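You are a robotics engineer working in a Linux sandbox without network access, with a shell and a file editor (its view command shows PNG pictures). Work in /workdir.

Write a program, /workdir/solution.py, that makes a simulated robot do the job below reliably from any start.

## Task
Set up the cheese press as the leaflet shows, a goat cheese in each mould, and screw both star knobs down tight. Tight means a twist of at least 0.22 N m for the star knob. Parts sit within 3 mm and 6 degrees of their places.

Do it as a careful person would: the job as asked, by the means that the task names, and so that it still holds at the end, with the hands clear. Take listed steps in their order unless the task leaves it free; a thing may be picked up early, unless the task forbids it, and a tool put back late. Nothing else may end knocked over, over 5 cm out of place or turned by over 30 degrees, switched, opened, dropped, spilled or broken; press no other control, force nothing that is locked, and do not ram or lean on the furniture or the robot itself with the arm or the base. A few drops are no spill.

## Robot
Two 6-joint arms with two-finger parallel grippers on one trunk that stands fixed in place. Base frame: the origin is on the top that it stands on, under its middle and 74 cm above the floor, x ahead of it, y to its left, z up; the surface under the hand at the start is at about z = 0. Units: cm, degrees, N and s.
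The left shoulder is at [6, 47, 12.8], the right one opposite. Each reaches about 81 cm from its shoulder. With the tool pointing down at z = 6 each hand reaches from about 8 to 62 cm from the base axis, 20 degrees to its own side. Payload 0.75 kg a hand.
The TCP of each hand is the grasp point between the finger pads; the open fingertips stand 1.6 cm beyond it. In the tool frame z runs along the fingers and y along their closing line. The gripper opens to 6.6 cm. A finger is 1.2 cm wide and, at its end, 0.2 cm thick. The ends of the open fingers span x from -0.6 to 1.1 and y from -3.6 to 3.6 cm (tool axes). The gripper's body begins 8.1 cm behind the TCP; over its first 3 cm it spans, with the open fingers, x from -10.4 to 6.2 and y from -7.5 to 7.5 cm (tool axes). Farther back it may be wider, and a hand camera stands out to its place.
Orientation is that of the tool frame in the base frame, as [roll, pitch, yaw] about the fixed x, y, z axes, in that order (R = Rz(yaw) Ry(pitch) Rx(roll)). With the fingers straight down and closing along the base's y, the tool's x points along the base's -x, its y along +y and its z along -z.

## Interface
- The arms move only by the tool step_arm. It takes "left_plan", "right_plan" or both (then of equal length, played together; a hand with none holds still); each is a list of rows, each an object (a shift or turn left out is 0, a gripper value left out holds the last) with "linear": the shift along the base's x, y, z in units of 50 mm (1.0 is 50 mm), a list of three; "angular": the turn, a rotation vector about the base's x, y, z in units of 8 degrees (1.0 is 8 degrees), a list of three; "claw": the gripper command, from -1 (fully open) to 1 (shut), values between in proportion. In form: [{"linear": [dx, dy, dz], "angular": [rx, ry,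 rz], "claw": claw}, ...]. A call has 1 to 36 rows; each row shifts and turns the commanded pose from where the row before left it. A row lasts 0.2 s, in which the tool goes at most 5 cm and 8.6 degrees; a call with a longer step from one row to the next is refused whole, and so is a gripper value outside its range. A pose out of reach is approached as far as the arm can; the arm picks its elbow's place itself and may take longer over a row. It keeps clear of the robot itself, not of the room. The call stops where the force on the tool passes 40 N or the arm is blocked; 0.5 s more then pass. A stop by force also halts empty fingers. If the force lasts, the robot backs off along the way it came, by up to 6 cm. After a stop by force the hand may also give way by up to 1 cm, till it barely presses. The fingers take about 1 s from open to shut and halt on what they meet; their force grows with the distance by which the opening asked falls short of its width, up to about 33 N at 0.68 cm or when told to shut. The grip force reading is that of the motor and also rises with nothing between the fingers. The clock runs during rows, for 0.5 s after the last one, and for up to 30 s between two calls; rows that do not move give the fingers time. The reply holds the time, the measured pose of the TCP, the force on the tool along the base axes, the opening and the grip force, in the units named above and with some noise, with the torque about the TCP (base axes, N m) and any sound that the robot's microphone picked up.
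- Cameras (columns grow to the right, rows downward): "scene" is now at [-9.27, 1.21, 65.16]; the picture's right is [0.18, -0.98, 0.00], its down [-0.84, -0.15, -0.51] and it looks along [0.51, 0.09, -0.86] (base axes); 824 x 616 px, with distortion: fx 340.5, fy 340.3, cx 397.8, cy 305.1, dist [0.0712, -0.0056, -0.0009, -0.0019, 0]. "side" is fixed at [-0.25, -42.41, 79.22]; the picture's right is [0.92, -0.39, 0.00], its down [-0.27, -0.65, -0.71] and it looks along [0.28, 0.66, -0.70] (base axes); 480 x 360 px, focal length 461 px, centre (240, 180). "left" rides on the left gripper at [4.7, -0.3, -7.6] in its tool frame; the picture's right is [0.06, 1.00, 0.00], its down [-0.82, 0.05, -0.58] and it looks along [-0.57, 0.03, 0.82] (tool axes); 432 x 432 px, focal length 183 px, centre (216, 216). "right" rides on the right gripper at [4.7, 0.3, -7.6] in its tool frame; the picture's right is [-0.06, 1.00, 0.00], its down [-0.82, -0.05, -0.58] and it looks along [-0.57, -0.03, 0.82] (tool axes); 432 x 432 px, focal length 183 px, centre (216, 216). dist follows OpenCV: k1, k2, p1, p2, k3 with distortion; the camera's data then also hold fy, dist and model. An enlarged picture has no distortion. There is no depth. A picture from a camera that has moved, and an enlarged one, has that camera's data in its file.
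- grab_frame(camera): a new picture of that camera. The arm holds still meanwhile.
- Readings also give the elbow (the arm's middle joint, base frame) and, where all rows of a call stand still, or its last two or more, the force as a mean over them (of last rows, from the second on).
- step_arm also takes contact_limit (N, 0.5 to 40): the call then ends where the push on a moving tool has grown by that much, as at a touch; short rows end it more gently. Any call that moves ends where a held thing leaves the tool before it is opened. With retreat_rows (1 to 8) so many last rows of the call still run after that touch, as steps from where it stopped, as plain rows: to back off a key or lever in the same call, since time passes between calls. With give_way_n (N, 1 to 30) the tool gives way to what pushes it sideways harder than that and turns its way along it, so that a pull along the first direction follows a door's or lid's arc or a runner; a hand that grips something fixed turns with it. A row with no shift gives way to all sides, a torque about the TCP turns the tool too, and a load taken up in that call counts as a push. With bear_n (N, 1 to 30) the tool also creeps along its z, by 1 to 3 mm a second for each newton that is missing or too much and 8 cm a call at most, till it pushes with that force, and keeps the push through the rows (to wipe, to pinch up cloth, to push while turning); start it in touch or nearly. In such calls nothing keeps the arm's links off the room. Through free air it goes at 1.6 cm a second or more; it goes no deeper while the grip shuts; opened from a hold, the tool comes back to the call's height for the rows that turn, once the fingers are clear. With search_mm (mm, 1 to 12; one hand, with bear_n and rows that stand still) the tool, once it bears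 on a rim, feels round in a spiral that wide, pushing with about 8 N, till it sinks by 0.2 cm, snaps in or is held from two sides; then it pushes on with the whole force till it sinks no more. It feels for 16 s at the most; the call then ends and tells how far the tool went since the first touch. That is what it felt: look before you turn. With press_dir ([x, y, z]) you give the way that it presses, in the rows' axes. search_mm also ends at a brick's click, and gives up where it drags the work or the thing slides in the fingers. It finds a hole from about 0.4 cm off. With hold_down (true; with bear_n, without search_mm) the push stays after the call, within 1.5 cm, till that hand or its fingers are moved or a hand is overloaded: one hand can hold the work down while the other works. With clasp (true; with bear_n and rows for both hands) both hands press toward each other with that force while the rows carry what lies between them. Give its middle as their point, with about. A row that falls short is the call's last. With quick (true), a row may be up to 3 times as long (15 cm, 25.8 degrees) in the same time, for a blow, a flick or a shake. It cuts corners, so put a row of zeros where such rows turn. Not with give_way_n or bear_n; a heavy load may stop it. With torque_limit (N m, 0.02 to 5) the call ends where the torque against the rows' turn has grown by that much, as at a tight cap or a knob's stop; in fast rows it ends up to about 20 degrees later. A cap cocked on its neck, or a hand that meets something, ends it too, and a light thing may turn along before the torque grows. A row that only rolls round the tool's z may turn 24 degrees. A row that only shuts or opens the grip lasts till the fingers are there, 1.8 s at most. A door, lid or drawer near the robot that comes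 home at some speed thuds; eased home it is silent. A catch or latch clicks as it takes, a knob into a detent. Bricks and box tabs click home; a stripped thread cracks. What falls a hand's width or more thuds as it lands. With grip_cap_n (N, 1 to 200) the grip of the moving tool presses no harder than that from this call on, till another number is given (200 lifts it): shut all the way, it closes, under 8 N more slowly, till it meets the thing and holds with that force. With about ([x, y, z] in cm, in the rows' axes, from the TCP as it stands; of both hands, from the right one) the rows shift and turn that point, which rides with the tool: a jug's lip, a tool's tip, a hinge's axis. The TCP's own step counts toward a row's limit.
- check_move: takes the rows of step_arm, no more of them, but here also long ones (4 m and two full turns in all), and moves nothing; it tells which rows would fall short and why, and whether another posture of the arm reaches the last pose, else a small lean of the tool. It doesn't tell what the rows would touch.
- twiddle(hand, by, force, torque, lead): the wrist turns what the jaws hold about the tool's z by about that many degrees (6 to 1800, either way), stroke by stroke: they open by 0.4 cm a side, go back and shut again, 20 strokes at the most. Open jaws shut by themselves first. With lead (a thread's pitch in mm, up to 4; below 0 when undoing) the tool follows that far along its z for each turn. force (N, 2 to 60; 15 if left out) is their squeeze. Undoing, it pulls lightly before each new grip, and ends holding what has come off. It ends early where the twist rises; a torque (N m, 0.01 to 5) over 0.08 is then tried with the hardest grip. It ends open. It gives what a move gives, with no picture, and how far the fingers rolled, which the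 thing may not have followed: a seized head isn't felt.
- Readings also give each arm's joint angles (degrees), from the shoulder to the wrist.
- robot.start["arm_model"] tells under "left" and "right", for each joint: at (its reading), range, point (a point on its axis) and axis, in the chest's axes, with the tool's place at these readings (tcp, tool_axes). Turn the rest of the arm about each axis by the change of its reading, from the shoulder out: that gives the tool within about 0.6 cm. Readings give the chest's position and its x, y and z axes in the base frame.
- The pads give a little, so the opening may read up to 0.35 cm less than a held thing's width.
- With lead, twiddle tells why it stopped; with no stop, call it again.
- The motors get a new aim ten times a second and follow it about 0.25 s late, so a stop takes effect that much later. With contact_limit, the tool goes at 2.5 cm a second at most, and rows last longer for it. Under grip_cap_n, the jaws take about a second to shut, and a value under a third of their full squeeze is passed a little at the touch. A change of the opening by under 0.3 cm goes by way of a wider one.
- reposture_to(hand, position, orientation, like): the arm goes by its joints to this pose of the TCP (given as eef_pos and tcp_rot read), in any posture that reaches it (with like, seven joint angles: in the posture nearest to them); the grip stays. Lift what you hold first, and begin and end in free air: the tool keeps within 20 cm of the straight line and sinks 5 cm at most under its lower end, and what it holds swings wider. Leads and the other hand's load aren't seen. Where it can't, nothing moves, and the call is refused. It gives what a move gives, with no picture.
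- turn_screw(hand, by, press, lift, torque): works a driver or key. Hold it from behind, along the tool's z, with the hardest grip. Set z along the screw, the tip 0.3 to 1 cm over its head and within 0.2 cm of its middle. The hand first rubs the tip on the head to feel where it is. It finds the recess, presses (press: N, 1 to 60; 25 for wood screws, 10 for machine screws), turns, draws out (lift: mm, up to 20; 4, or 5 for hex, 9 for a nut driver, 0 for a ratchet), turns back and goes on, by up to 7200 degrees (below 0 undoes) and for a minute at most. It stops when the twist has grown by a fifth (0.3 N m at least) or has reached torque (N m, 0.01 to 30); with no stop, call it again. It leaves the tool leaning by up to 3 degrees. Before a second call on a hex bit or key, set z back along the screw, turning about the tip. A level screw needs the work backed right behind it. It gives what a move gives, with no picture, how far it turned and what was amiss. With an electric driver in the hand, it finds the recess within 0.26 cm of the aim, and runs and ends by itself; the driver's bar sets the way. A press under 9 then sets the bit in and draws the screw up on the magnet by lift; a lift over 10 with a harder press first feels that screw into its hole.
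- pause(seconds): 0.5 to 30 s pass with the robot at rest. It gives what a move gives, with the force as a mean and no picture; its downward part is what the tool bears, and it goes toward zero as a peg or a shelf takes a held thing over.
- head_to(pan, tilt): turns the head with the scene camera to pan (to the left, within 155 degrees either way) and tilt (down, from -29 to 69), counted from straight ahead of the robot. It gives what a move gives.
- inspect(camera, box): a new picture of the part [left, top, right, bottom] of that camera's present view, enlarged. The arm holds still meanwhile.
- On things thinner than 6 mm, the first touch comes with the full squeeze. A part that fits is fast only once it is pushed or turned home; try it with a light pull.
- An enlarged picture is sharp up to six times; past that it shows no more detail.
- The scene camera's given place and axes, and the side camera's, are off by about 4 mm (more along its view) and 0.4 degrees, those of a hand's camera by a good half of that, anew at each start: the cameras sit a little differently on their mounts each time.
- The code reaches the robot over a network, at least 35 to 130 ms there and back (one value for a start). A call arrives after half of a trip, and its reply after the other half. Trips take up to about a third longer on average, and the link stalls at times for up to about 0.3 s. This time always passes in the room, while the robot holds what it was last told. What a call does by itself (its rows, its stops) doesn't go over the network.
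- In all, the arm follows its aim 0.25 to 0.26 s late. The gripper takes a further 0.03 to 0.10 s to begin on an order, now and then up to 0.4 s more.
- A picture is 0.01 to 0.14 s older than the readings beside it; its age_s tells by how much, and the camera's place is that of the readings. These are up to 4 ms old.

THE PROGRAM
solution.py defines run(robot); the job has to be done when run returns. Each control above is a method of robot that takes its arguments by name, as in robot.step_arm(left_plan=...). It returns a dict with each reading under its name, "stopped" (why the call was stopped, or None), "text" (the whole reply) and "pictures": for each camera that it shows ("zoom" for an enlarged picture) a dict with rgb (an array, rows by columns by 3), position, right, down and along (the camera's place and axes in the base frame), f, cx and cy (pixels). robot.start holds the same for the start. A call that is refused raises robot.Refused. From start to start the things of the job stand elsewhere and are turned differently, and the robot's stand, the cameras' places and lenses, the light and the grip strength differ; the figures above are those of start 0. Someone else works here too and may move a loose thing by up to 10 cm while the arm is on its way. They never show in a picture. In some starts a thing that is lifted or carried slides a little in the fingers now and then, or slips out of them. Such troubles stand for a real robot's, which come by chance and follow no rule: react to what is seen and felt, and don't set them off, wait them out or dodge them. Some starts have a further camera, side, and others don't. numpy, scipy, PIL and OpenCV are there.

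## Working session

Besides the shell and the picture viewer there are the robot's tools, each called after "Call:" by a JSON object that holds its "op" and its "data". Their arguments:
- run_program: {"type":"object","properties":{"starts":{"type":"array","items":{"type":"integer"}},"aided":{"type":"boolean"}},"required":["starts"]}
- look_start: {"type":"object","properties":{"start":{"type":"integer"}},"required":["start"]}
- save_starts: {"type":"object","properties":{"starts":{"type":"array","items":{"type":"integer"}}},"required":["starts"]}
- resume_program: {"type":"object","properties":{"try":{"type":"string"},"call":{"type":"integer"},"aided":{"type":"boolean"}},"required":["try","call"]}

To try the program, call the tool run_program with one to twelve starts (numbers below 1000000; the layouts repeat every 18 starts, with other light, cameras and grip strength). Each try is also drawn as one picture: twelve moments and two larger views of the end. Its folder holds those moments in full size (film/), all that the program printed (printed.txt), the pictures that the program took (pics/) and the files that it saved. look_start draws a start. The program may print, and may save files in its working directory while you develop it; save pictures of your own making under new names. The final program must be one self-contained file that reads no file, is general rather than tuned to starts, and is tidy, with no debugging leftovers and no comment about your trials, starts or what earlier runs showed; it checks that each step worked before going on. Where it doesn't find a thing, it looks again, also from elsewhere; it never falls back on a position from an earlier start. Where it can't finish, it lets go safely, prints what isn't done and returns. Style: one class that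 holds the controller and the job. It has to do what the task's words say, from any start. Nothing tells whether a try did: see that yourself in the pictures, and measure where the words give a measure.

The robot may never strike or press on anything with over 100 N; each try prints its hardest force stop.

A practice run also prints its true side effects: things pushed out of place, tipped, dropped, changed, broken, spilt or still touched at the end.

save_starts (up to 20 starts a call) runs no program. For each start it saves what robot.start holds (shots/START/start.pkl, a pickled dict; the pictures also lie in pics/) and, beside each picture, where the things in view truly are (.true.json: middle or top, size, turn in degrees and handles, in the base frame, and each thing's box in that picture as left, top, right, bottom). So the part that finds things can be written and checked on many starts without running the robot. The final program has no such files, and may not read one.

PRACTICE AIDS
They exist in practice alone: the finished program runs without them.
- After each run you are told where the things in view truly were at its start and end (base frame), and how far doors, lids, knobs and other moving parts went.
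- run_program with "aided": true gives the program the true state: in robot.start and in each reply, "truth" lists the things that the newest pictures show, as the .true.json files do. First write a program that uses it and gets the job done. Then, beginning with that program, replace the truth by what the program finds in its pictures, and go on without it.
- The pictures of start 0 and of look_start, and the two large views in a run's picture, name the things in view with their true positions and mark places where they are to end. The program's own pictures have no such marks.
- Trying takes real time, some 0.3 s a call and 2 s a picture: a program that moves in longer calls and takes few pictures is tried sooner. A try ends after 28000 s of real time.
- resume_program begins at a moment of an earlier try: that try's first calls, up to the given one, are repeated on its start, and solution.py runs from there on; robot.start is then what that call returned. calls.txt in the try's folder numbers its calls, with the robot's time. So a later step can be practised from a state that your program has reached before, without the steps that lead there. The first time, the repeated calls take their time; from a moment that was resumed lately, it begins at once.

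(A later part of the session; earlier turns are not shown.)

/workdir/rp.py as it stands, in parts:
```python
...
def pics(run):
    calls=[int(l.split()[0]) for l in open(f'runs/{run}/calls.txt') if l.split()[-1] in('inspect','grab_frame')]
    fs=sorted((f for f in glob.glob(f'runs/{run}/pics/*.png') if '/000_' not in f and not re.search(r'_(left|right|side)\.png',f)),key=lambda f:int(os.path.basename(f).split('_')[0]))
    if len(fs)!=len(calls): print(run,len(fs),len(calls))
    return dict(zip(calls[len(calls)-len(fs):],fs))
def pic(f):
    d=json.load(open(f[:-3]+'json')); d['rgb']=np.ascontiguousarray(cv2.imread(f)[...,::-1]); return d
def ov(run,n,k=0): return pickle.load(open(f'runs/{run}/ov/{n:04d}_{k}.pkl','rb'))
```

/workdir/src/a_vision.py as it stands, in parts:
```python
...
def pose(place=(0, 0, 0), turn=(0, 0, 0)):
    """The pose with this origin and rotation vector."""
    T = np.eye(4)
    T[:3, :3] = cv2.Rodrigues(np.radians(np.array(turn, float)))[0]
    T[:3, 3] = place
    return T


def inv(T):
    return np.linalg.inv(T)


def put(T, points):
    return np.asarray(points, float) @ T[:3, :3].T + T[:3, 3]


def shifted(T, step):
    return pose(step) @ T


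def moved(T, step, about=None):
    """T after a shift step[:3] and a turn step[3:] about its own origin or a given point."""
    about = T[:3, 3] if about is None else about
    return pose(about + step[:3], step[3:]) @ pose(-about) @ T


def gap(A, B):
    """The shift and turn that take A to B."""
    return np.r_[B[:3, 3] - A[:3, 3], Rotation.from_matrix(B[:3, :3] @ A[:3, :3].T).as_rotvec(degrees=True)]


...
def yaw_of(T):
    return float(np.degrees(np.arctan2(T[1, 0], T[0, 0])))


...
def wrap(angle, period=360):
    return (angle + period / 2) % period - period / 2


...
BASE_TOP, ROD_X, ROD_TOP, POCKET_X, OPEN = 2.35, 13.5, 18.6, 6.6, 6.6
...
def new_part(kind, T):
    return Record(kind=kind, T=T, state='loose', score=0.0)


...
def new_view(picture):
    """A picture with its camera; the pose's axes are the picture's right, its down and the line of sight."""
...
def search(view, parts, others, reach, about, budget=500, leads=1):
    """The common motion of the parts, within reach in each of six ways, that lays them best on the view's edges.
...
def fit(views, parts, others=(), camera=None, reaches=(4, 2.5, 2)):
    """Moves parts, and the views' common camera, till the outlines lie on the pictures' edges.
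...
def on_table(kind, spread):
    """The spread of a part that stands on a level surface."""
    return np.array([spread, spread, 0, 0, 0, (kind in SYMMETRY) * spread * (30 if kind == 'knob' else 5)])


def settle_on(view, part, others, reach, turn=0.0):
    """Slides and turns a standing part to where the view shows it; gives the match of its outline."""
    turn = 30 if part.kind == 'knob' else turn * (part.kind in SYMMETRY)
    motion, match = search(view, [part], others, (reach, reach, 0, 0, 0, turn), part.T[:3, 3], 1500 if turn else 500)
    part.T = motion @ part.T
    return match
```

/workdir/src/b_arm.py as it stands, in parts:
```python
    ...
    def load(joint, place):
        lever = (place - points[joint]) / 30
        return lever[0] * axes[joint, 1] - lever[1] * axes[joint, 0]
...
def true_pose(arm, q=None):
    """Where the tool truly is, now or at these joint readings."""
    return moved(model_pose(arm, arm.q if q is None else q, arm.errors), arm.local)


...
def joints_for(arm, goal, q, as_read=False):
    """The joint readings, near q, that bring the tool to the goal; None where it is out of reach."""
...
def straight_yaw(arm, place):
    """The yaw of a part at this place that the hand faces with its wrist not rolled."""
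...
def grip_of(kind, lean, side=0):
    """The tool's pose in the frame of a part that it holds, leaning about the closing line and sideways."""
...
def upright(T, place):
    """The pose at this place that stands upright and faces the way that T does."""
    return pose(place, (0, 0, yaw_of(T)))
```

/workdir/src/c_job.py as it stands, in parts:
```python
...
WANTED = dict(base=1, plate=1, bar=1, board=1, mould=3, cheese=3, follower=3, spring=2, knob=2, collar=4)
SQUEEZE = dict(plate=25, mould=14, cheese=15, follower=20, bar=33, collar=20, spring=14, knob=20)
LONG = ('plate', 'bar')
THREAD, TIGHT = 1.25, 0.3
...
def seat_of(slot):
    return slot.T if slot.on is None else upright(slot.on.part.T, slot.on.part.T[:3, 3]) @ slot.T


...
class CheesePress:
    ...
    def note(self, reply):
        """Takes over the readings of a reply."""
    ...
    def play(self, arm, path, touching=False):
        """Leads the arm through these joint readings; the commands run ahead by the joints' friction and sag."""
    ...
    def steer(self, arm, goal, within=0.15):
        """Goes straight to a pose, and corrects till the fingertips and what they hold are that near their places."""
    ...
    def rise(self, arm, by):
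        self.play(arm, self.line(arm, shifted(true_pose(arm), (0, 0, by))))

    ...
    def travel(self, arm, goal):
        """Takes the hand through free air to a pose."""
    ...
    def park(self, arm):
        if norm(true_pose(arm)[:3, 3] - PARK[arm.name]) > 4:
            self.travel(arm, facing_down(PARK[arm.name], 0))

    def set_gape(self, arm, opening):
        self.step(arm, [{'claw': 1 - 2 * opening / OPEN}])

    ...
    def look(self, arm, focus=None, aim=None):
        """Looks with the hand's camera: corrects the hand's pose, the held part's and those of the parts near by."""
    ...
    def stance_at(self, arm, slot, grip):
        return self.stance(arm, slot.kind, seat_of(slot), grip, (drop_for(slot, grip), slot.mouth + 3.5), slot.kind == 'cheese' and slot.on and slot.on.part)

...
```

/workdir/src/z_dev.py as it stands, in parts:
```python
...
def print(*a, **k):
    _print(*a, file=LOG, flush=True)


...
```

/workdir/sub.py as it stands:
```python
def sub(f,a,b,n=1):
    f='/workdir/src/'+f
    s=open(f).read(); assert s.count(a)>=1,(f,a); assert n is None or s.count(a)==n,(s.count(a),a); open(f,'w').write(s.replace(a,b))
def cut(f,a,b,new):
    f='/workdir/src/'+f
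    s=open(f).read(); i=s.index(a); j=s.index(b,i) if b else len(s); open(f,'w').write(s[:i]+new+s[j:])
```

```bash
cd /workdir && sed -n 300,560p src/c_job.py; cat src/z_dev.py; cat build.py; cat t25.py; cat rp.py; cat ov.py; cat pr.sh
```

```text
        self.draw(views, [part])  # DBG
        if part.score > 0.5:
            arm.grip = inv(part.T)
        for view in views:
            mask_part(view, new_part(part.kind, inv(arm.grip)))

    def place_camera(self, views, expected, marks, wide):
        """Fits the views' camera to the parts that they show; gives the share of the outlines that was found."""
        view = views[0]
        view.T = expected
        reach = (0, 0, 0, 8, 8, 8) if wide else (0.9, 0.9, 0.6, 0, 0, 0)
        view.T = inv(search(view, marks, marks, reach, view.T[:3, 3], 4000 if wide else 800, 3)[0]) @ view.T
        fixed = [(p, np.zeros(6)) for p in marks]
        if wide:
            fit([view], fixed, marks, camera=[1, 1, 1, 2, 2, 2], reaches=(7, 5, 4))
        fit([view], fixed, marks, camera=[0.4, 0.4, 0.4, 0.7, 0.7, 0.7], reaches=(5, 4, 3))
        for other in views:
            other.T = view.T
        return sum(p.score * p.shown for p in marks) / max(sum(p.shown for p in marks), 12)

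    def look(self, arm, focus=None, aim=None):
        """Looks with the hand's camera: corrects the hand's pose, the held part's and those of the parts near by."""
        views = self.hand_views(arm, aim)
        for view in views:
            mask_hand(view, arm.opening)
        if arm.held:
            self.look_in_hand(arm, views)
        tool = true_pose(arm)
        views[0].T = tool @ arm.mount
        marks = [p for p in self.standing() if len(outline(views[0], p).P) > 5]
        trials = []
        for wide in (False, True)[not arm.calibrated:]:
            trials.append((self.place_camera(views, tool @ arm.mount, marks, wide), views[0].T))
            if trials[-1][0] > 0.5:
                break
        quality, camera = max(trials, key=lambda trial: trial[0])
        for view in views:
            view.T = camera
        before = [p.T for p in marks]
        if focus and focus.state == 'loose':
            settle_on(views[0], focus, marks, 1.0, 4)
        spreads = {'loose': 0.12, 'set': 0.03, 'anchor': 0}
        fit(views, [(p, on_table(p.kind, 0.3 if p is focus else spreads[p.state])) for p in marks], marks,
            camera=[0.2, 0.2, 0.2, 0.4, 0.4, 0.4], reaches=(4, 3, 2))
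        seen = views[0].T @ inv(arm.mount)
        self.log('   look', arm.name, gap(tool, seen), [round(t[0], 2) for t in trials], ' '.join('%s%s:%.2f' % ('*' * (p is focus), p.kind[:3], p.score) for p in marks if p.shown > 10), *[gap(T, p.T)[[0, 1, 5]] for p, T in zip(marks, before) if p is focus])  # DBG
        self.draw(views, marks)  # DBG
        for part, T in zip(marks, before):
            if quality < 0.3 or part.score < 0.5 or (part is not focus and norm((T - tool)[:2, 3]) > 15):
                part.T = T
        if quality < 0.3:
            raise Mishap(f'the {arm.name} camera does not show the parts as expected')
        learn(arm, arm.q, seen)
        if arm.held:
            arm.held.T = seen @ inv(arm.grip)

    # ------------------------------------------------------------ choosing a grip

    def stance(self, arm, kind, T, grip, rises, but=None):
        """The cost and the pose of the best way to face a part at T with this grip; the hand must also reach above it."""
        if kind not in SYMMETRY:
            T = upright(pose(turn=(0, 0, straight_yaw(arm, T[:3, 3]))), T[:3, 3])
        facings = [T @ pose(turn=(0, 0, a)) for a in range(0, 360, SYMMETRY.get(kind, 15))]
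        tools = [F @ grip for F in facings]
        costs = np.array([strain(arm, tool, rises[-1]) for tool in tools])
        if costs.min() < 99:
            hand = hand_points(gape_for(kind))
            near = [p for p in self.obstacles(but) if beside(p, T[:3, 3])[0].min() < 22]
            room = clearances(np.array([put(tool, hand) for tool in tools]) + (0, 0, rises[0]), near)
            costs += (np.maximum(2 - room, 0) ** 2).sum(0) + 99 * (room.min(0) < 0.28)
            for failed in self.failures:
                costs += [3 * (norm(gap(failed, tool) / (3, 3, 3, 6, 6, 6)) < 1) for tool in tools]
        for k in np.argsort(costs):
            goals = [shifted(tools[k], (0, 0, z)) for z in rises]
            if costs[k] < 99 and all(joints_for(arm, goal, posture_for(arm, goal)) is not None for goal in goals):
                return costs[k], facings[k]
        return np.inf, None

    def stance_at(self, arm, slot, grip):
        return self.stance(arm, slot.kind, seat_of(slot), grip, (drop_for(slot, grip), slot.mouth + 3.5), slot.kind == 'cheese' and slot.on and slot.on.part)

    def choose(self, parts, slot, arms):
        """The easiest way to bring one of the parts to the slot: cost, arm, part, its facing and the grip."""
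        leans = {'knob': (0,) if slot.on else (0, 10, 20), 'bar': (0, 8, 16, 24, 32)}.get(slot.kind, (0, 10, 20, 30, -15, -22))
        ways = [(np.inf,)]
        for arm, lean, side in itertools.product(arms, leans, (0, -5, 5, -9, 9) if slot.kind == 'bar' else (0,)):
            grip = grip_of(slot.kind, -lean, side)
            cost = self.stance_at(arm, slot, grip)[0] + (lean / 15) ** 2 + (side / 10) ** 2
            for part in parts:
                if cost < min(way[0] for way in ways):
                    more, facing = self.stance(arm, part.kind, part.T, grip, (0, rise_for(part.kind) + 3), part)
                    ways.append((cost + more, arm, part, facing, grip))
        return min(ways, key=lambda way: way[0])

    def free_spot(self, kind):
        """A slot on the bare table where both hands have room."""
        spots = np.insert(TABLE[::6, ::6].reshape(-1, 2), 2, 0, axis=1)
        room = np.min([beside(p, spots)[0].min(0) for p in self.obstacles()], 0)
        far = np.max([np.linalg.norm((spots - arm.shoulder)[:, :2], axis=1) for arm in self.arms], 0)
        costs = np.maximum(6 - room, 0) + 0.3 * np.maximum(far, 53) + 99 * (room < 2.6)
        costs += np.maximum(15 - np.linalg.norm(spots, axis=1), 0)
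        best = np.argsort(costs)[:20]
        for k, arm in itertools.product(best, self.arms):
            costs[k] += self.stance(arm, kind, pose(spots[k]), grip_of(kind, 0), (0, 5))[0]
        slot = new_slot(kind, None, 0, 0, 0, 0.03)
        slot.T = pose(spots[best[costs[best].argmin()]])
        return slot

    # ------------------------------------------------------------ handling

    def forget(self, part):
        self.parts = [p for p in self.parts if p is not part]

    def pick(self, arm, part, grip):
        kind, rise, expected = part.kind, rise_for(part.kind), part.T[:3, 3]
        self.travel(arm, shifted(part.T @ grip, (0, 0, rise + 3)))
        self.set_gape(arm, gape_for(kind))
        for z, aim in ((rise + 3, None), (rise, expected + (0, 0, height(kind) / 2))):
            self.steer(arm, shifted(part.T @ grip, (0, 0, z)), 0.7 if aim is None else 0.2)
            self.look(arm, part, aim)
            if part.score < (0.75 if kind in LONG else 0.55) or norm(part.T[:3, 3] - expected) > 0.9:
                self.forget(part)
                raise Mishap(f'the {kind} is not where it was')
        self.steer(arm, shifted(part.T @ grip, (0, 0, rise)), 0.07)
        self.failures.append(part.T @ grip)
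        if self.lower(arm, part.T @ grip, 0.6) > 0.25:
            raise Mishap(f'the fingers did not get down beside the {kind}')
        self.steer(arm, part.T @ grip, 0.1)
        off = put(inv(part.T @ grip), true_pose(arm)[:3, 3])
        reply = self.step(arm, [{'claw': 1}] + [{}] * 3, grip_cap_n=SQUEEZE[kind])
        self.log('  gripped', kind, arm.opening, reply[arm.name + '_finger_force'], off)  # DBG
        if not -0.6 < arm.opening - GRIPS[kind][0] < 0.25:
            raise Mishap(f'the fingers did not close on the {kind}')
        self.failures.pop()
        arm.held, arm.grip, part.state = part, grip @ pose(off * (1, 0, 1)), 'held'
        self.rise(arm, 2.5)
        self.look(arm, aim=part.T[:3, 3] + (0, 0, height(kind) / 2))

    def facing_for(self, arm, slot, grip):
        """How a part that is held with this grip is best turned in the slot."""
        facing = self.stance_at(arm, slot, grip)[1]
        if facing is None:
            raise Mishap(f'there is no room to set the {slot.kind} down')
        return inv(seat_of(slot)) @ facing

    def rehearse(self, arm, slot, grip):
        """Takes the empty hand to where it will hold a part that hides the press, and notes how it lies there."""
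        turn = self.facing_for(arm, slot, grip)
        for z in (3, 1.2):
            goal = shifted(seat_of(slot) @ turn @ grip, (0, 0, slot.mouth + z))
            self.travel(arm, goal) if z == 3 else self.steer(arm, goal)
            self.look(arm, aim=put(seat_of(slot) @ turn, (ROD_X, 0, slot.mouth)))
        slot.rehearsal = arm, arm.q, true_pose(arm)

    def put_down(self, arm, slot):
        """Brings the held part over the slot and lowers it in."""
        kind, turn = slot.kind, self.facing_for(arm, slot, arm.grip)

        def hand_at(z, miss=(0, 0, 0)):
            return seat_of(slot) @ turn @ pose((*miss[:2], z), (0, 0, miss[2])) @ arm.grip
        self.travel(arm, hand_at(slot.mouth + 3.5))
        if slot.rehearsal and slot.rehearsal[0] is arm:
            learn(*slot.rehearsal)
        self.look(arm)
        depth = max(slot.mouth - (0.3 if kind == 'knob' else 0.7), slot.drop)
        for k, miss in enumerate([(0, 0, 0), (0, 0, 0), (0.12, 0, 0), (-0.12, 0, 0), (0, 0.1, 0), (0, -0.1, 0)]):
            if k < 2 and kind in LONG:
                self.steer(arm, hand_at(slot.mouth + 1.2), 0.12)
                self.look(arm)
                self.look_from_head(arm)
            elif k < 2:
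                self.steer(arm, hand_at(slot.mouth + 3.2), 0.12)
                self.look(arm, aim=put(seat_of(slot), (0, 0, slot.mouth + 1.5)))
            self.steer(arm, hand_at(slot.mouth + 0.35, miss), 0.05)
            left = self.lower(arm, hand_at(depth, miss), 0.25)
            self.log('  entered' if left < 0.2 else '  BLOCKED', kind, k, 'left %.2f' % left)  # DBG
            if left < 0.2:
                break
        else:
            raise Mishap(f'the {kind} did not go into its place')
        if kind != 'knob' and depth > slot.drop:
            left = self.lower(arm, hand_at(drop_for(slot, arm.grip), miss), 0.6)
            self.log('  seated', kind, 'left %.2f' % left)  # DBG
            if left > 0.35:
                raise Mishap(f'the {kind} is stuck on its way down')

    def release(self, arm):
        part = arm.held
        self.play(arm, [arm.q])
        self.set_gape(arm, gape_for(part.kind))
        arm.held, part.state = None, 'loose'
        return part

    def fetch(self, slot):
        """Picks up a part for the slot. It gives the arm, and where that is to take it: the slot or a place for the other arm."""
        parts = [p for p in self.parts if p.kind == slot.kind and p.state == 'loose']
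        way = self.choose(parts, slot, self.arms)
        if way[0] > 5 and slot.kind not in LONG:
            spot = self.free_spot(slot.kind)
            first = self.choose(parts, spot, self.arms)
            if max(first[0], self.choose([new_part(slot.kind, spot.T)], slot, self.arms)[0]) + 2 < way[0]:
                way, slot = first, spot
        if way[0] == np.inf:
            raise Mishap(f'no {slot.kind} can be reached')
        _, arm, part, part.T, grip = way
        self.log('fetch', part.kind, part.T[:2, 3], arm.name, 'cost %.1f' % way[0], 'yaw %.0f' % yaw_of(part.T), grip[:3, 2], '' if slot.on else slot.T[:2, 3])  # DBG
        for other in self.arms:
            if other is not arm:
                self.park(other)
        if not arm.calibrated:
            self.calibrate(arm)
        if slot.kind in LONG and not (slot.rehearsal and slot.rehearsal[0] is arm):
            self.rehearse(arm, slot, grip)
        self.pick(arm, part, grip)
        return arm, slot

    def fill(self, slot):
        arm = next((arm for arm in self.arms if arm.held), None)
        if arm is None:
            arm, slot = self.fetch(slot)
        elif self.stance_at(arm, slot, arm.grip)[0] > 10:
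            slot = self.free_spot(slot.kind)
        self.put_down(arm, slot)
        part = self.release(arm)
        part.T = upright(part.T, seat_of(slot)[:3, 3])
        part.state, slot.part = 'set' if slot.on else 'loose', part
        self.rise(arm, rise_for(part.kind) + slot.mouth * (slot.mouth > 1) + 1)
        self.look(arm, part, part.T[:3, 3] + (0, 0, height(part.kind)))

    def recover(self):
        """Gets the hands clear after a mishap, and takes stock."""
        for arm in self.arms:
            self.note(self.robot.pause(seconds=0.5))
            if arm.held and arm.opening < GRIPS[arm.held.kind][0] - 0.8:
                self.forget(arm.held)
                arm.held = None
            if not arm.held and arm.opening < OPEN - 0.5:
                self.set_gape(arm, min(arm.opening + 1, OPEN))
        self.survey()

    def work(self):
        if not self.parts:  # DBG
            self.survey()
        for slot in self.slots:
            for _ in range(5):
                if slot.part:
                    break
                try:
                    self.checkpoint(slot.kind)  # DBG
                    self.fill(slot)
                except Mishap as mishap:
                    self.log('MISHAP', mishap)  # DBG
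                    self.recover()
            else:
                return


def run(robot):
    CheesePress(robot).work()


# ---- development only
import pickle, glob, os, traceback, time
LOG = open('log.txt', 'w')
_print = print


def print(*a, **k):
    _print(*a, file=LOG, flush=True)


np.set_printoptions(precision=2, suppress=True, linewidth=200)


class Counter:
    def __init__(self, robot):
        self._r, self.n, self.last, self.start, self.Refused = robot, 0, robot.start, robot.start, robot.Refused
        self.truth = {}

    def __getattr__(self, name):
        f = getattr(self._r, name)

        def call(**kw):
            self.n += 1
            r = f(**kw)
            if 'clock' in r:
                self.last = r
            if name in ('twiddle',) or r.get('stopped') or 'ound' in r.get('text', ''):
                print('     <%d %s: %s>' % (self.n, name, ' | '.join(l for l in r['text'].split('\n') if not l.startswith(('left_', 'right_', 'chest', 'head', 'clock', 'left j', 'right j')))))
            if r.get('truth'):
                self.truth = r['truth']
            return r
        return call


def _log(self, *a):
    print('%4d %4.0f' % (self.robot.n, self.robot.last['clock']), *a, flush=True)


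def _draw(self, views, parts):
    os.makedirs('ov', exist_ok=True)
    ims = []
    for view in views:
        im = np.clip((view.rgb / 255) ** 0.8 * 255, 0, 255).astype(np.uint8)
        im[view.free == 0] = im[view.free == 0] * 0.75
        for p in parts:
            l = outline(view, p, parts)
            if len(l.P):
                off, cl = nearest_edges(view, p.kind, l, 2)
                for (u, v), o, c in zip(l.uv, off, cl):
                    cv2.circle(im, (int(u * 16), int(v * 16)), 10, (0, 255, 0) if c > 0 and abs(o) < .9 else (255, 0, 255), -1, cv2.LINE_AA, 4)
        ims.append(im)
    k = 0
    while os.path.exists('ov/%04d_%d.jpg' % (self.robot.n, k)):
        k += 1
    cv2.imwrite('ov/%04d_%d.jpg' % (self.robot.n, k), np.hstack(ims)[..., ::-1], [1, 90])
    pickle.dump(dict(views=[dict(T=v.T, f=v.f, centre=v.centre) for v in views], parts=[(p.kind, p.T, p.state) for p in parts], clock=self.robot.last['clock'], truth=self.robot.truth,
                     arms=[dict(vars(a)) for a in self.arms]), open('ov/%04d_%d.pkl' % (self.robot.n, k), 'wb'))


def _key(r):
    return '%.1f_%.2f_%.2f' % (r['clock'], r['left_eef_pos'][0], r['right_eef_pos'][0])


def _checkpoint(self, tag):
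    self.note(self.robot.pause(seconds=0.5))
    os.makedirs('ck', exist_ok=True)
    pickle.dump((self.robot.n, self.robot.last['clock'], self.robot.last['left_eef_pos'] + self.robot.last['right_eef_pos'], {k: v for k, v in vars(self).items() if k != 'robot'}), open('ck/%04d.pkl' % self.robot.n, 'wb'))
    self.log('======== checkpoint', tag)
    if tag == STOP_AT:
        raise SystemExit


def _record(self, arm, *a):
    with open('plays.pkl', 'ab') as f:
        pickle.dump((self.robot.n, arm.name, *a, arm.q, play_of(arm, arm.q), arm.held and arm.held.kind, self.robot.last[arm.name + '_contact_force']), f)


CheesePress.record = _record
CheesePress.log, CheesePress.draw, CheesePress.checkpoint = _log, _draw, _checkpoint


def run(robot):
    robot = Counter(robot)
    job = CheesePress(robot)
    try:
        if robot.start['clock'] > 0:
            here = np.array(robot.start['left_eef_pos'] + robot.start['right_eef_pos'])
            cks = [pickle.load(open(f, 'rb')) for f in sorted(glob.glob('/workdir/runs/*/ck/*.pkl'))]
            n, _, _, state = min(cks, key=lambda c: abs(c[1] - robot.start['clock']) * .1 + np.abs(here - c[2]).sum())
            vars(job).update(state)
            robot.n = n
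            for old, new in zip(job.slots, new_slots()):
                old.T, old.mouth, old.drop = new.T, new.mouth, new.drop
            job.note(robot.start)
        job.work()
    except SystemExit:
        pass
    except Exception:
        print(traceback.format_exc())
    print('END', robot.n, robot.last['clock'])
import sys
src=''.join(open('/workdir/src/'+f).read() for f in ('a_vision.py','a2_find.py','b_arm.py','c_job.py'))
if sys.argv[1:2]==['final']:
    src=''.join(l for l in src.splitlines(True) if '# DBG' not in l)
else:
    src+=open('/workdir/src/z_dev.py').read()+'\nSTOP_AT = %r\n'%(sys.argv[1] if sys.argv[1:] else None)
open('/workdir/solution.py','w').write(src); compile(src,'solution.py','exec')
from dbg import *
from rp import *
import time
for f in sorted(glob.glob('runs/0[01][049]*/printed.txt')):
    run=f.split('/')[1]
    for l in open(f):
        if ' mount ' in l:
            n=int(l.split()[0]); name=l.split()[3]; P=pics(run); p=pic(P[n])
            o=ov(run,n+1); arm=[a for a in o['arms'] if a['name']==name][0]
            old=np.array([float(x) for x in re.search(r'\[(.*)\]',l)[1].split()])
            m0=shifted(arm['mount'],-old[:3]); out=[]
            t=time.time()
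            for k in range(4):
                view=new_view(p); view.T=shifted(m0,np.random.randn(3)*.12*(k>0))
                fingers = new_part('fingers', pose(turn=(90, 0, 0)))
                view.T = inv(search(view, [fingers], [], (0.8, 0.6, 0.8, 0, 0, 0), np.zeros(3), 3000, 8)[0]) @ view.T
                fit([view], [(fingers, np.zeros(6))], camera=[0.2, 0.2, 0.2, 0, 0, 0])
                out+=[gap(m0,view.T)[:3],round(fingers.score,2)]
            print(run,name,*out,'%.1f'%(time.time()-t))
import glob,json,cv2,numpy as np,pickle,re,os
def pics(run):
    calls=[int(l.split()[0]) for l in open(f'runs/{run}/calls.txt') if l.split()[-1] in('inspect','grab_frame')]
    fs=sorted((f for f in glob.glob(f'runs/{run}/pics/*.png') if '/000_' not in f and not re.search(r'_(left|right|side)\.png',f)),key=lambda f:int(os.path.basename(f).split('_')[0]))
    if len(fs)!=len(calls): print(run,len(fs),len(calls))
    return dict(zip(calls[len(calls)-len(fs):],fs))
def pic(f):
    d=json.load(open(f[:-3]+'json')); d['rgb']=np.ascontiguousarray(cv2.imread(f)[...,::-1]); return d
def ov(run,n,k=0): return pickle.load(open(f'runs/{run}/ov/{n:04d}_{k}.pkl','rb'))
import sys,glob,cv2
from mont import mont
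run=sys.argv[1]; a,b=int(sys.argv[2]),int(sys.argv[3])
fs=[f for f in sorted(glob.glob(f'runs/{run}/ov/*.jpg')) if a<=int(f.split('/')[-1][:4])<=b]
ims=[];lab=[]
for f in fs:
    im=cv2.imread(f)[...,::-1]
    if im.shape[0]!=432: im=cv2.resize(im,(864,432*864//im.shape[1]*im.shape[0]//432))
    for k in range(0,im.shape[1],432): ims.append(im[:,k:k+432]); lab.append(f.split('/')[-1][:-4])
mont(ims[:16],4 if len(ims)>6 else 3 if len(ims)>4 else 2,'pics/a.png',labels=lab,w=None if len(ims)>6 else 576 if len(ims)>4 else 800); print(len(ims))
#!/bin/bash
grep -v '^$' runs/$1/log.txt | sed 's/np.float64//g; s/array//g' | cut -c1-${2:-230}
```

View /workdir/start0/pics/000_scene.png

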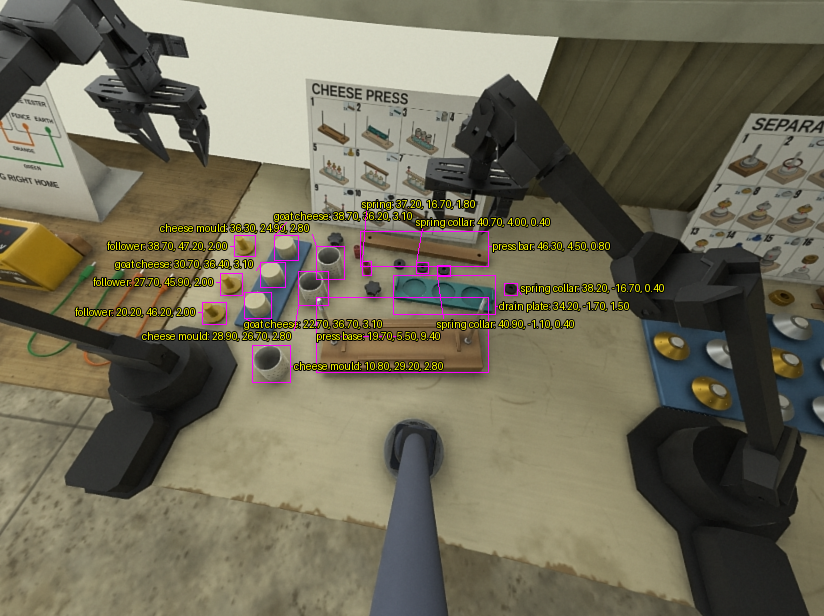

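```bash
cd /workdir && cat > t25.py <<'EOF'
from dbg import *
from rp import *
import time
def fingers_fit(p,m0):
    trials=[]
    fingers = new_part('fingers', pose(turn=(90, 0, 0)))
    view=new_view(p)
    for step in itertools.product((-0.4,0.4),(-0.3,0.3),(-0.4,0.4)):
        view.T=shifted(m0,step)
        view.T = inv(search(view, [fingers], [], (0.45, 0.35, 0.45, 0, 0, 0), np.zeros(3), 500, 2)[0]) @ view.T
        fit([view], [(fingers, np.zeros(6))], camera=[0.2, 0.2, 0.2, 0, 0, 0])
        trials.append((fingers.score,view.T))
    return max(trials,key=lambda t:t[0]),sorted(round(t[0],2) for t in trials)[::-1][:4]
for f in sorted(glob.glob('runs/0[01][049]*/printed.txt')):
    run=f.split('/')[1]
    for l in open(f):
        if ' mount ' in l:
            n=int(l.split()[0]); name=l.split()[3]; P=pics(run); p=pic(P[n])
            o=ov(run,n+1); arm=[a for a in o['arms'] if a['name']==name][0]
            old=np.array([float(x) for x in re.search(r'\[(.*)\]',l)[1].split()])
            m0=shifted(arm['mount'],-old[:3]); out=[]
            t=time.time()
            for k in range(3):
                (s,T),al=fingers_fit(p,shifted(m0,np.random.randn(3)*.12*(k>0)))
                out+=[gap(m0,T)[:3],al]
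            print(run,name,*out,'%.1f'%(time.time()-t))
EOF
python3 build.py knob; head -20 dbg.py; python3 t25.py
```

```text
import sys; sys.path.insert(0,'/workdir/src')
import numpy as np, cv2
exec(open("/workdir/src/a_vision.py").read()); exec(open("/workdir/src/a2_find.py").read()); exec(open("/workdir/src/b_arm.py").read())
np.set_printoptions(precision=2,suppress=True,linewidth=170)
NAMES={'press base':'base','drain plate':'plate','cheese mould':'mould','goat cheese':'cheese','follower':'follower','press bar':'bar','spring collar':'collar','spring':'spring','star knob':'knob'}
def truth_parts(things):
    return [new_part(NAMES[t['name']],pose((t['centre'][0],t['centre'][1],t['foot_top_z'][0]),(0,0,t['yaw']))) for t in things]
def overlay(view,parts,others=None,k=1,gamma=0.8):
    im=np.clip((view.rgb/255)**gamma*255,0,255).astype(np.uint8)
    im[view.free==0]//=2
    if k!=1: im=cv2.resize(im,None,fx=k,fy=k,interpolation=cv2.INTER_CUBIC)
    for p in parts:
        l=outline(view,p,parts if others is None else others)
        if not len(l.P): continue
        off,cl=nearest_edges(view,p.kind,l,2)
        for (u,v),o,c in zip((l.uv+.5)*k-.5,off,cl):
            cv2.circle(im,(int(u*16),int(v*16)),12,(0,255,0) if c>0 and abs(o)<.9 else (255,0,255),-1,cv2.LINE_AA,4)
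    return im
009_start13 right [-0.31 -0.01  0.06] [0.91, 0.91, 0.91, 0.91] [-0.31 -0.01  0.06] [0.92, 0.91, 0.91, 0.91] [-0.31 -0.01  0.05] [0.93, 0.91, 0.91, 0.91] 0.3
009_start3 left [ 0.3  -0.08 -0.31] [0.95, 0.95, 0.95, 0.95] [ 0.3  -0.08 -0.32] [0.95, 0.95, 0.95, 0.95] [ 0.3  -0.08 -0.31] [0.95, 0.95, 0.95, 0.95] 0.2
010_start13 right [-0.3  -0.    0.06] [0.9, 0.9, 0.89, 0.89] [-0.3   0.    0.07] [0.9, 0.89, 0.89, 0.89] [-0.3   0.    0.07] [0.9, 0.89, 0.89, 0.89] 0.2
010_start13 left [ 0.28 -0.02 -0.28] [0.98, 0.98, 0.98, 0.98] [ 0.28 -0.02 -0.28] [0.98, 0.98, 0.98, 0.98] [ 0.28 -0.02 -0.28] [0.98, 0.98, 0.98, 0.98] 0.2
010_start3 left [ 0.34 -0.1  -0.29] [0.94, 0.94, 0.94, 0.94] [ 0.34 -0.1  -0.3 ] [0.94, 0.94, 0.94, 0.72] [ 0.34 -0.1  -0.29] [0.94, 0.94, 0.94, 0.72] 0.2
014_start10 left [-0.17 -0.02  0.06] [0.87, 0.87, 0.87, 0.87] [-0.17 -0.02  0.06] [0.87, 0.87, 0.87, 0.87] [-0.17 -0.02  0.06] [0.87, 0.87, 0.87, 0.87] 0.2
014_start13 right [-0.26 -0.01  0.08] [0.89, 0.89, 0.89, 0.89] [-0.26 -0.01  0.08] [0.9, 0.89, 0.89, 0.88] [-0.26 -0.01  0.08] [0.89, 0.89, 0.89, 0.89] 0.2
014_start13 left [ 0.29 -0.01 -0.26] [0.98, 0.98, 0.98, 0.98] [ 0.29 -0.01 -0.27] [0.98, 0.98, 0.98, 0.98] [ 0.29 -0.01 -0.26] [0.98, 0.98, 0.98, 0.98] 0.2
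014_start16 left [-0.15 -0.17 -0.13] [0.93, 0.93, 0.93, 0.93] [-0.15 -0.17 -0.13] [0.93, 0.93, 0.93, 0.93] [-0.15 -0.17 -0.13] [0.93, 0.93, 0.93, 0.93] 0.2
014_start3 left [ 0.33 -0.06 -0.26] [0.94, 0.92, 0.91, 0.72] [ 0.33 -0.06 -0.26] [0.94, 0.93, 0.93, 0.92] [ 0.33 -0.06 -0.26] [0.93, 0.93, 0.93, 0.92] 0.2
014_start3 right [-0.06  0.    0.01] [0.96, 0.96, 0.96, 0.96] [-0.06 -0.    0.01] [0.96, 0.96, 0.96, 0.96] [-0.06  0.    0.01] [0.96, 0.96, 0.96, 0.96] 0.2
014_start7 left [-0.12 -0.05  0.27] [0.89, 0.89, 0.89, 0.89] [-0.12 -0.05  0.27] [0.89, 0.89, 0.89, 0.89] [-0.12 -0.05  0.27] [0.89, 0.89, 0.89, 0.89] 0.2
014_start8 left [ 0.31 -0.01 -0.2 ] [0.95, 0.95, 0.95, 0.95] [ 0.31 -0.01 -0.2 ] [0.95, 0.95, 0.95, 0.95] [ 0.31 -0.01 -0.2 ] [0.95, 0.95, 0.95, 0.95] 0.2
```

```bash
cd /workdir && cat sub.py && cat > e4.py <<'EOF'
from sub import *
f='src/c_job.py'
cut(f,"            fingers = new_part('fingers', pose(turn=(90, 0, 0)))","                self.look(arm)\n                arm.calibrated",
"""            fingers, trials = new_part('fingers', pose(turn=(90, 0, 0))), []
            for step in itertools.product((-0.4, 0.4), (-0.3, 0.3), (-0.4, 0.4)):
                view.T = shifted(arm.mount, step)
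                view.T = inv(search(view, [fingers], [], (0.45, 0.35, 0.45, 0, 0, 0), np.zeros(3), leads=2)[0]) @ view.T
                fit([view], [(fingers, np.zeros(6))], camera=[0.2, 0.2, 0.2, 0, 0, 0])
                trials.append((fingers.score, view.T))
            score, mount = max(trials, key=lambda trial: trial[0])
            self.log('mount', arm.name, gap(arm.mount, mount), round(score, 2))  # DBG
            if score > 0.7:
                arm.mount = mount
""")
sub(f,"""        facing = self.stance_at(arm, slot, grip)[1]
""","""        facing, place = self.stance_at(arm, slot, grip)[1], seat_of(slot)[:3, 3]
        if slot.on and slot.kind == 'knob':
            facing = pose(place, (0, 0, straight_yaw(arm, place + (0, 0, 1)) + 150))
""")
sub(f,"""            self.log('  entered' if left < 0.2 else '  BLOCKED', kind, k, 'left %.2f' % left)  # DBG
            if left < 0.2:
""","""            self.log('  entered' if left < 0.2 else '  BLOCKED', kind, k, 'left %.2f' % left)  # DBG
            if left < 0.2 or kind == 'knob':
""")
sub(f,"""    def release(self, arm):""","""    def start_thread(self, arm):
        \"\"\"Gives the knob, which rests on its rod, its first turn in one sweep of the wrist.\"\"\"
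        start, axis, path = true_pose(arm), arm.held.T[:3, 3], [arm.q]
        for angle in np.linspace(0, arm.q[5] + 150, 40)[1:]:
            goal = moved(start, np.array([0, 0, -0.05 - THREAD / 10 * angle / 360, 0, 0, -angle]), axis)
            path.append(joints_for(arm, goal, path[-1]))
        for k in range(1, 40, 13):
            self.play(arm, path[k:k + 13], True)
            self.log('    turned', arm.q[5], arm.held.T[:3, 3] - axis, self.robot.last[arm.name + '_contact_force'], self.robot.last[arm.name + '_torque'], arm.opening)  # DBG

    def screw(self, arm, knob, by):
        reply = self.note(self.robot.twiddle(hand=arm.name, by=by, force=15, torque=TIGHT, lead=THREAD))
        arm.held, knob.state, arm.lead = None, 'set', np.zeros(6)
        knob.T = upright(knob.T, np.r_[knob.T[:2, 3], (true_pose(arm) @ inv(grip_of('knob', 0)))[2, 3]])
        self.log('    screwed', arm.q[5], knob.T[:3, 3], put(inv(true_pose(arm)), knob.T[:3, 3]), arm.opening)  # DBG
        self.look(arm, knob, knob.T[:3, 3] + (0, 0, 2))
        self.log('    seen', knob.T[:3, 3], put(inv(true_pose(arm)), knob.T[:3, 3]), knob.score)  # DBG
        return reply

    def tighten(self):
        for arm, slot in zip(self.arms, self.slots[-2:]):
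            knob = slot.part
            self.checkpoint('tighten')  # DBG
            knob.T = pose(knob.T[:3, 3], (0, 0, yaw_of(knob.T) + 60 * round(wrap(straight_yaw(arm, knob.T[:3, 3]) - yaw_of(knob.T)) / 60)))
            self.travel(arm, shifted(knob.T @ grip_of('knob', 0), (0, 0, 3)))
            self.set_gape(arm, 5.2)
            self.look(arm, knob, knob.T[:3, 3] + (0, 0, 2))
            self.steer(arm, shifted(knob.T @ grip_of('knob', 0), (0, 0, 2)), 0.1)
            self.steer(arm, knob.T @ grip_of('knob', 0), 0.1)
        for _ in range(5):
            for arm, slot in zip(self.arms, self.slots[-2:]):
                knob = slot.part
                self.checkpoint('tighten')  # DBG
                self.steer(arm, upright(true_pose(arm) @ inv(grip_of('knob', 0)), knob.T[:3, 3]) @ grip_of('knob', 0), 0.1)
                self.screw(arm, knob, 1080)
        for arm in self.arms:
            self.set_gape(arm, OPEN)
            self.rise(arm, 4)
            self.park(arm)

    def release(self, arm):""")
sub(f,"""        part = self.release(arm)
        part.T = upright(part.T, seat_of(slot)[:3, 3])
""","""        if slot.on and slot.kind == 'knob':
            slot.part = arm.held
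            self.look(arm, aim=arm.held.T[:3, 3] + (0, 0, 2))
            self.start_thread(arm)
            self.look(arm, aim=arm.held.T[:3, 3] + (0, 0, 2))
            self.screw(arm, slot.part, 720)
            self.set_gape(arm, 5.2)
            self.rise(arm, 3)
            self.look(arm, slot.part, slot.part.T[:3, 3] + (0, 0, 2))
            return
        part = self.release(arm)
        part.T = upright(part.T, seat_of(slot)[:3, 3])
""")
sub(f,"""            else:
                return

""","""            else:
                return
        self.tighten()

""")
sub(f,"""        if focus and focus.state == 'loose':
            settle_on(views[0], focus, marks, 1.0, 4)
""","""        if focus and (focus.state == 'loose' or focus.kind == 'knob'):
            settle_on(views[0], focus, marks, 1.0 if focus.state == 'loose' else 0.2, 4)
""")
sub(f,"""on_table(p.kind, 0.3 if p is focus else spreads[p.state])) for p in marks]""","""on_table(p.kind, 0.3 if p is focus else spreads[p.state]) + np.eye(6)[2] * 0.15 * (p is focus and p.kind == 'knob' and p.state == 'set')) for p in marks]""")
EOF
python3 e4.py && python3 build.py && grep -n "score > 0.7" -B12 -A6 src/c_job.py; python3 - <<'EOF'
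import pickle
s=pickle.load(open('/workdir/shots/0/start.pkl','rb'))
print(s['arm_model']['left']['range'])
EOF
```

```text
def sub(f,a,b,n=1):
    f='/workdir/src/'+f
    s=open(f).read(); assert s.count(a)>=1,(f,a); assert n is None or s.count(a)==n,(s.count(a),a); open(f,'w').write(s.replace(a,b))
def cut(f,a,b,new):
    f='/workdir/src/'+f
    s=open(f).read(); i=s.index(a); j=s.index(b,i) if b else len(s); open(f,'w').write(s[:i]+new+s[j:])
[[-175.0, 175.0], [-104.0, 70.0], [0.0, 0.0], [2.0, 178.0], [-175.0, 175.0], [-105.0, 126.0], [-175.0, 175.0]]
Traceback (most recent call last):
  File "/workdir/e4.py", line 3, in <module>
    cut(f,"            fingers = new_part('fingers', pose(turn=(90, 0, 0)))","                self.look(arm)\n                arm.calibrated",
    ~~~^^^^^^^^^^^^^^^^^^^^^^^^^^^^^^^^^^^^^^^^^^^^^^^^^^^^^^^^^^^^^^^^^^^^^^^^^^^^^^^^^^^^^^^^^^^^^^^^^^^^^^^^^^^^^^^^^^^^^^^^^^^^^^^^^^^^^^^
    """            fingers, trials = new_part('fingers', pose(turn=(90, 0, 0))), []
    ^^^^^^^^^^^^^^^^^^^^^^^^^^^^^^^^^^^^^^^^^^^^^^^^^^^^^^^^^^^^^^^^^^^^^^^^^^^^^^^
    ...<8 lines>...
                    arm.mount = mount
                    ^^^^^^^^^^^^^^^^^
    """)
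    ^^^^
  File "/workdir/sub.py", line 6, in cut
    s=open(f).read(); i=s.index(a); j=s.index(b,i) if b else len(s); open(f,'w').write(s[:i]+new+s[j:])
      ~~~~^^^
FileNotFoundError: [Errno 2] No such file or directory: '/workdir/src/src/c_job.py'
```

```bash
cd /workdir && sed -i "s#f='src/c_job.py'#f='c_job.py'#" e4.py && python3 e4.py && python3 build.py && grep -n "score > 0.7" -B12 -A6 src/c_job.py
```

```text
277-        self.set_gape(arm, OPEN)
278-        for place in OVERVIEWS[arm.name]:
279-            self.travel(arm, facing_down(place, -40 if arm.name == 'left' else 50))
280-            view, = self.hand_views(arm)
281-            fingers, trials = new_part('fingers', pose(turn=(90, 0, 0))), []
282-            for step in itertools.product((-0.4, 0.4), (-0.3, 0.3), (-0.4, 0.4)):
283-                view.T = shifted(arm.mount, step)
284-                view.T = inv(search(view, [fingers], [], (0.45, 0.35, 0.45, 0, 0, 0), np.zeros(3), leads=2)[0]) @ view.T
285-                fit([view], [(fingers, np.zeros(6))], camera=[0.2, 0.2, 0.2, 0, 0, 0])
286-                trials.append((fingers.score, view.T))
287-            score, mount = max(trials, key=lambda trial: trial[0])
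288-            self.log('mount', arm.name, gap(arm.mount, mount), round(score, 2))  # DBG
289:            if score > 0.7:
290-                arm.mount = mount
291-                self.look(arm)
292-                arm.calibrated = True
293-                return
294-        raise Mishap(f'the {arm.name} camera does not show the fingers clearly')
295-
```

```bash
cd /workdir && sed -i 's/cheese=15/cheese=5/' src/c_job.py && python3 build.py
```

```text
(no output)
```

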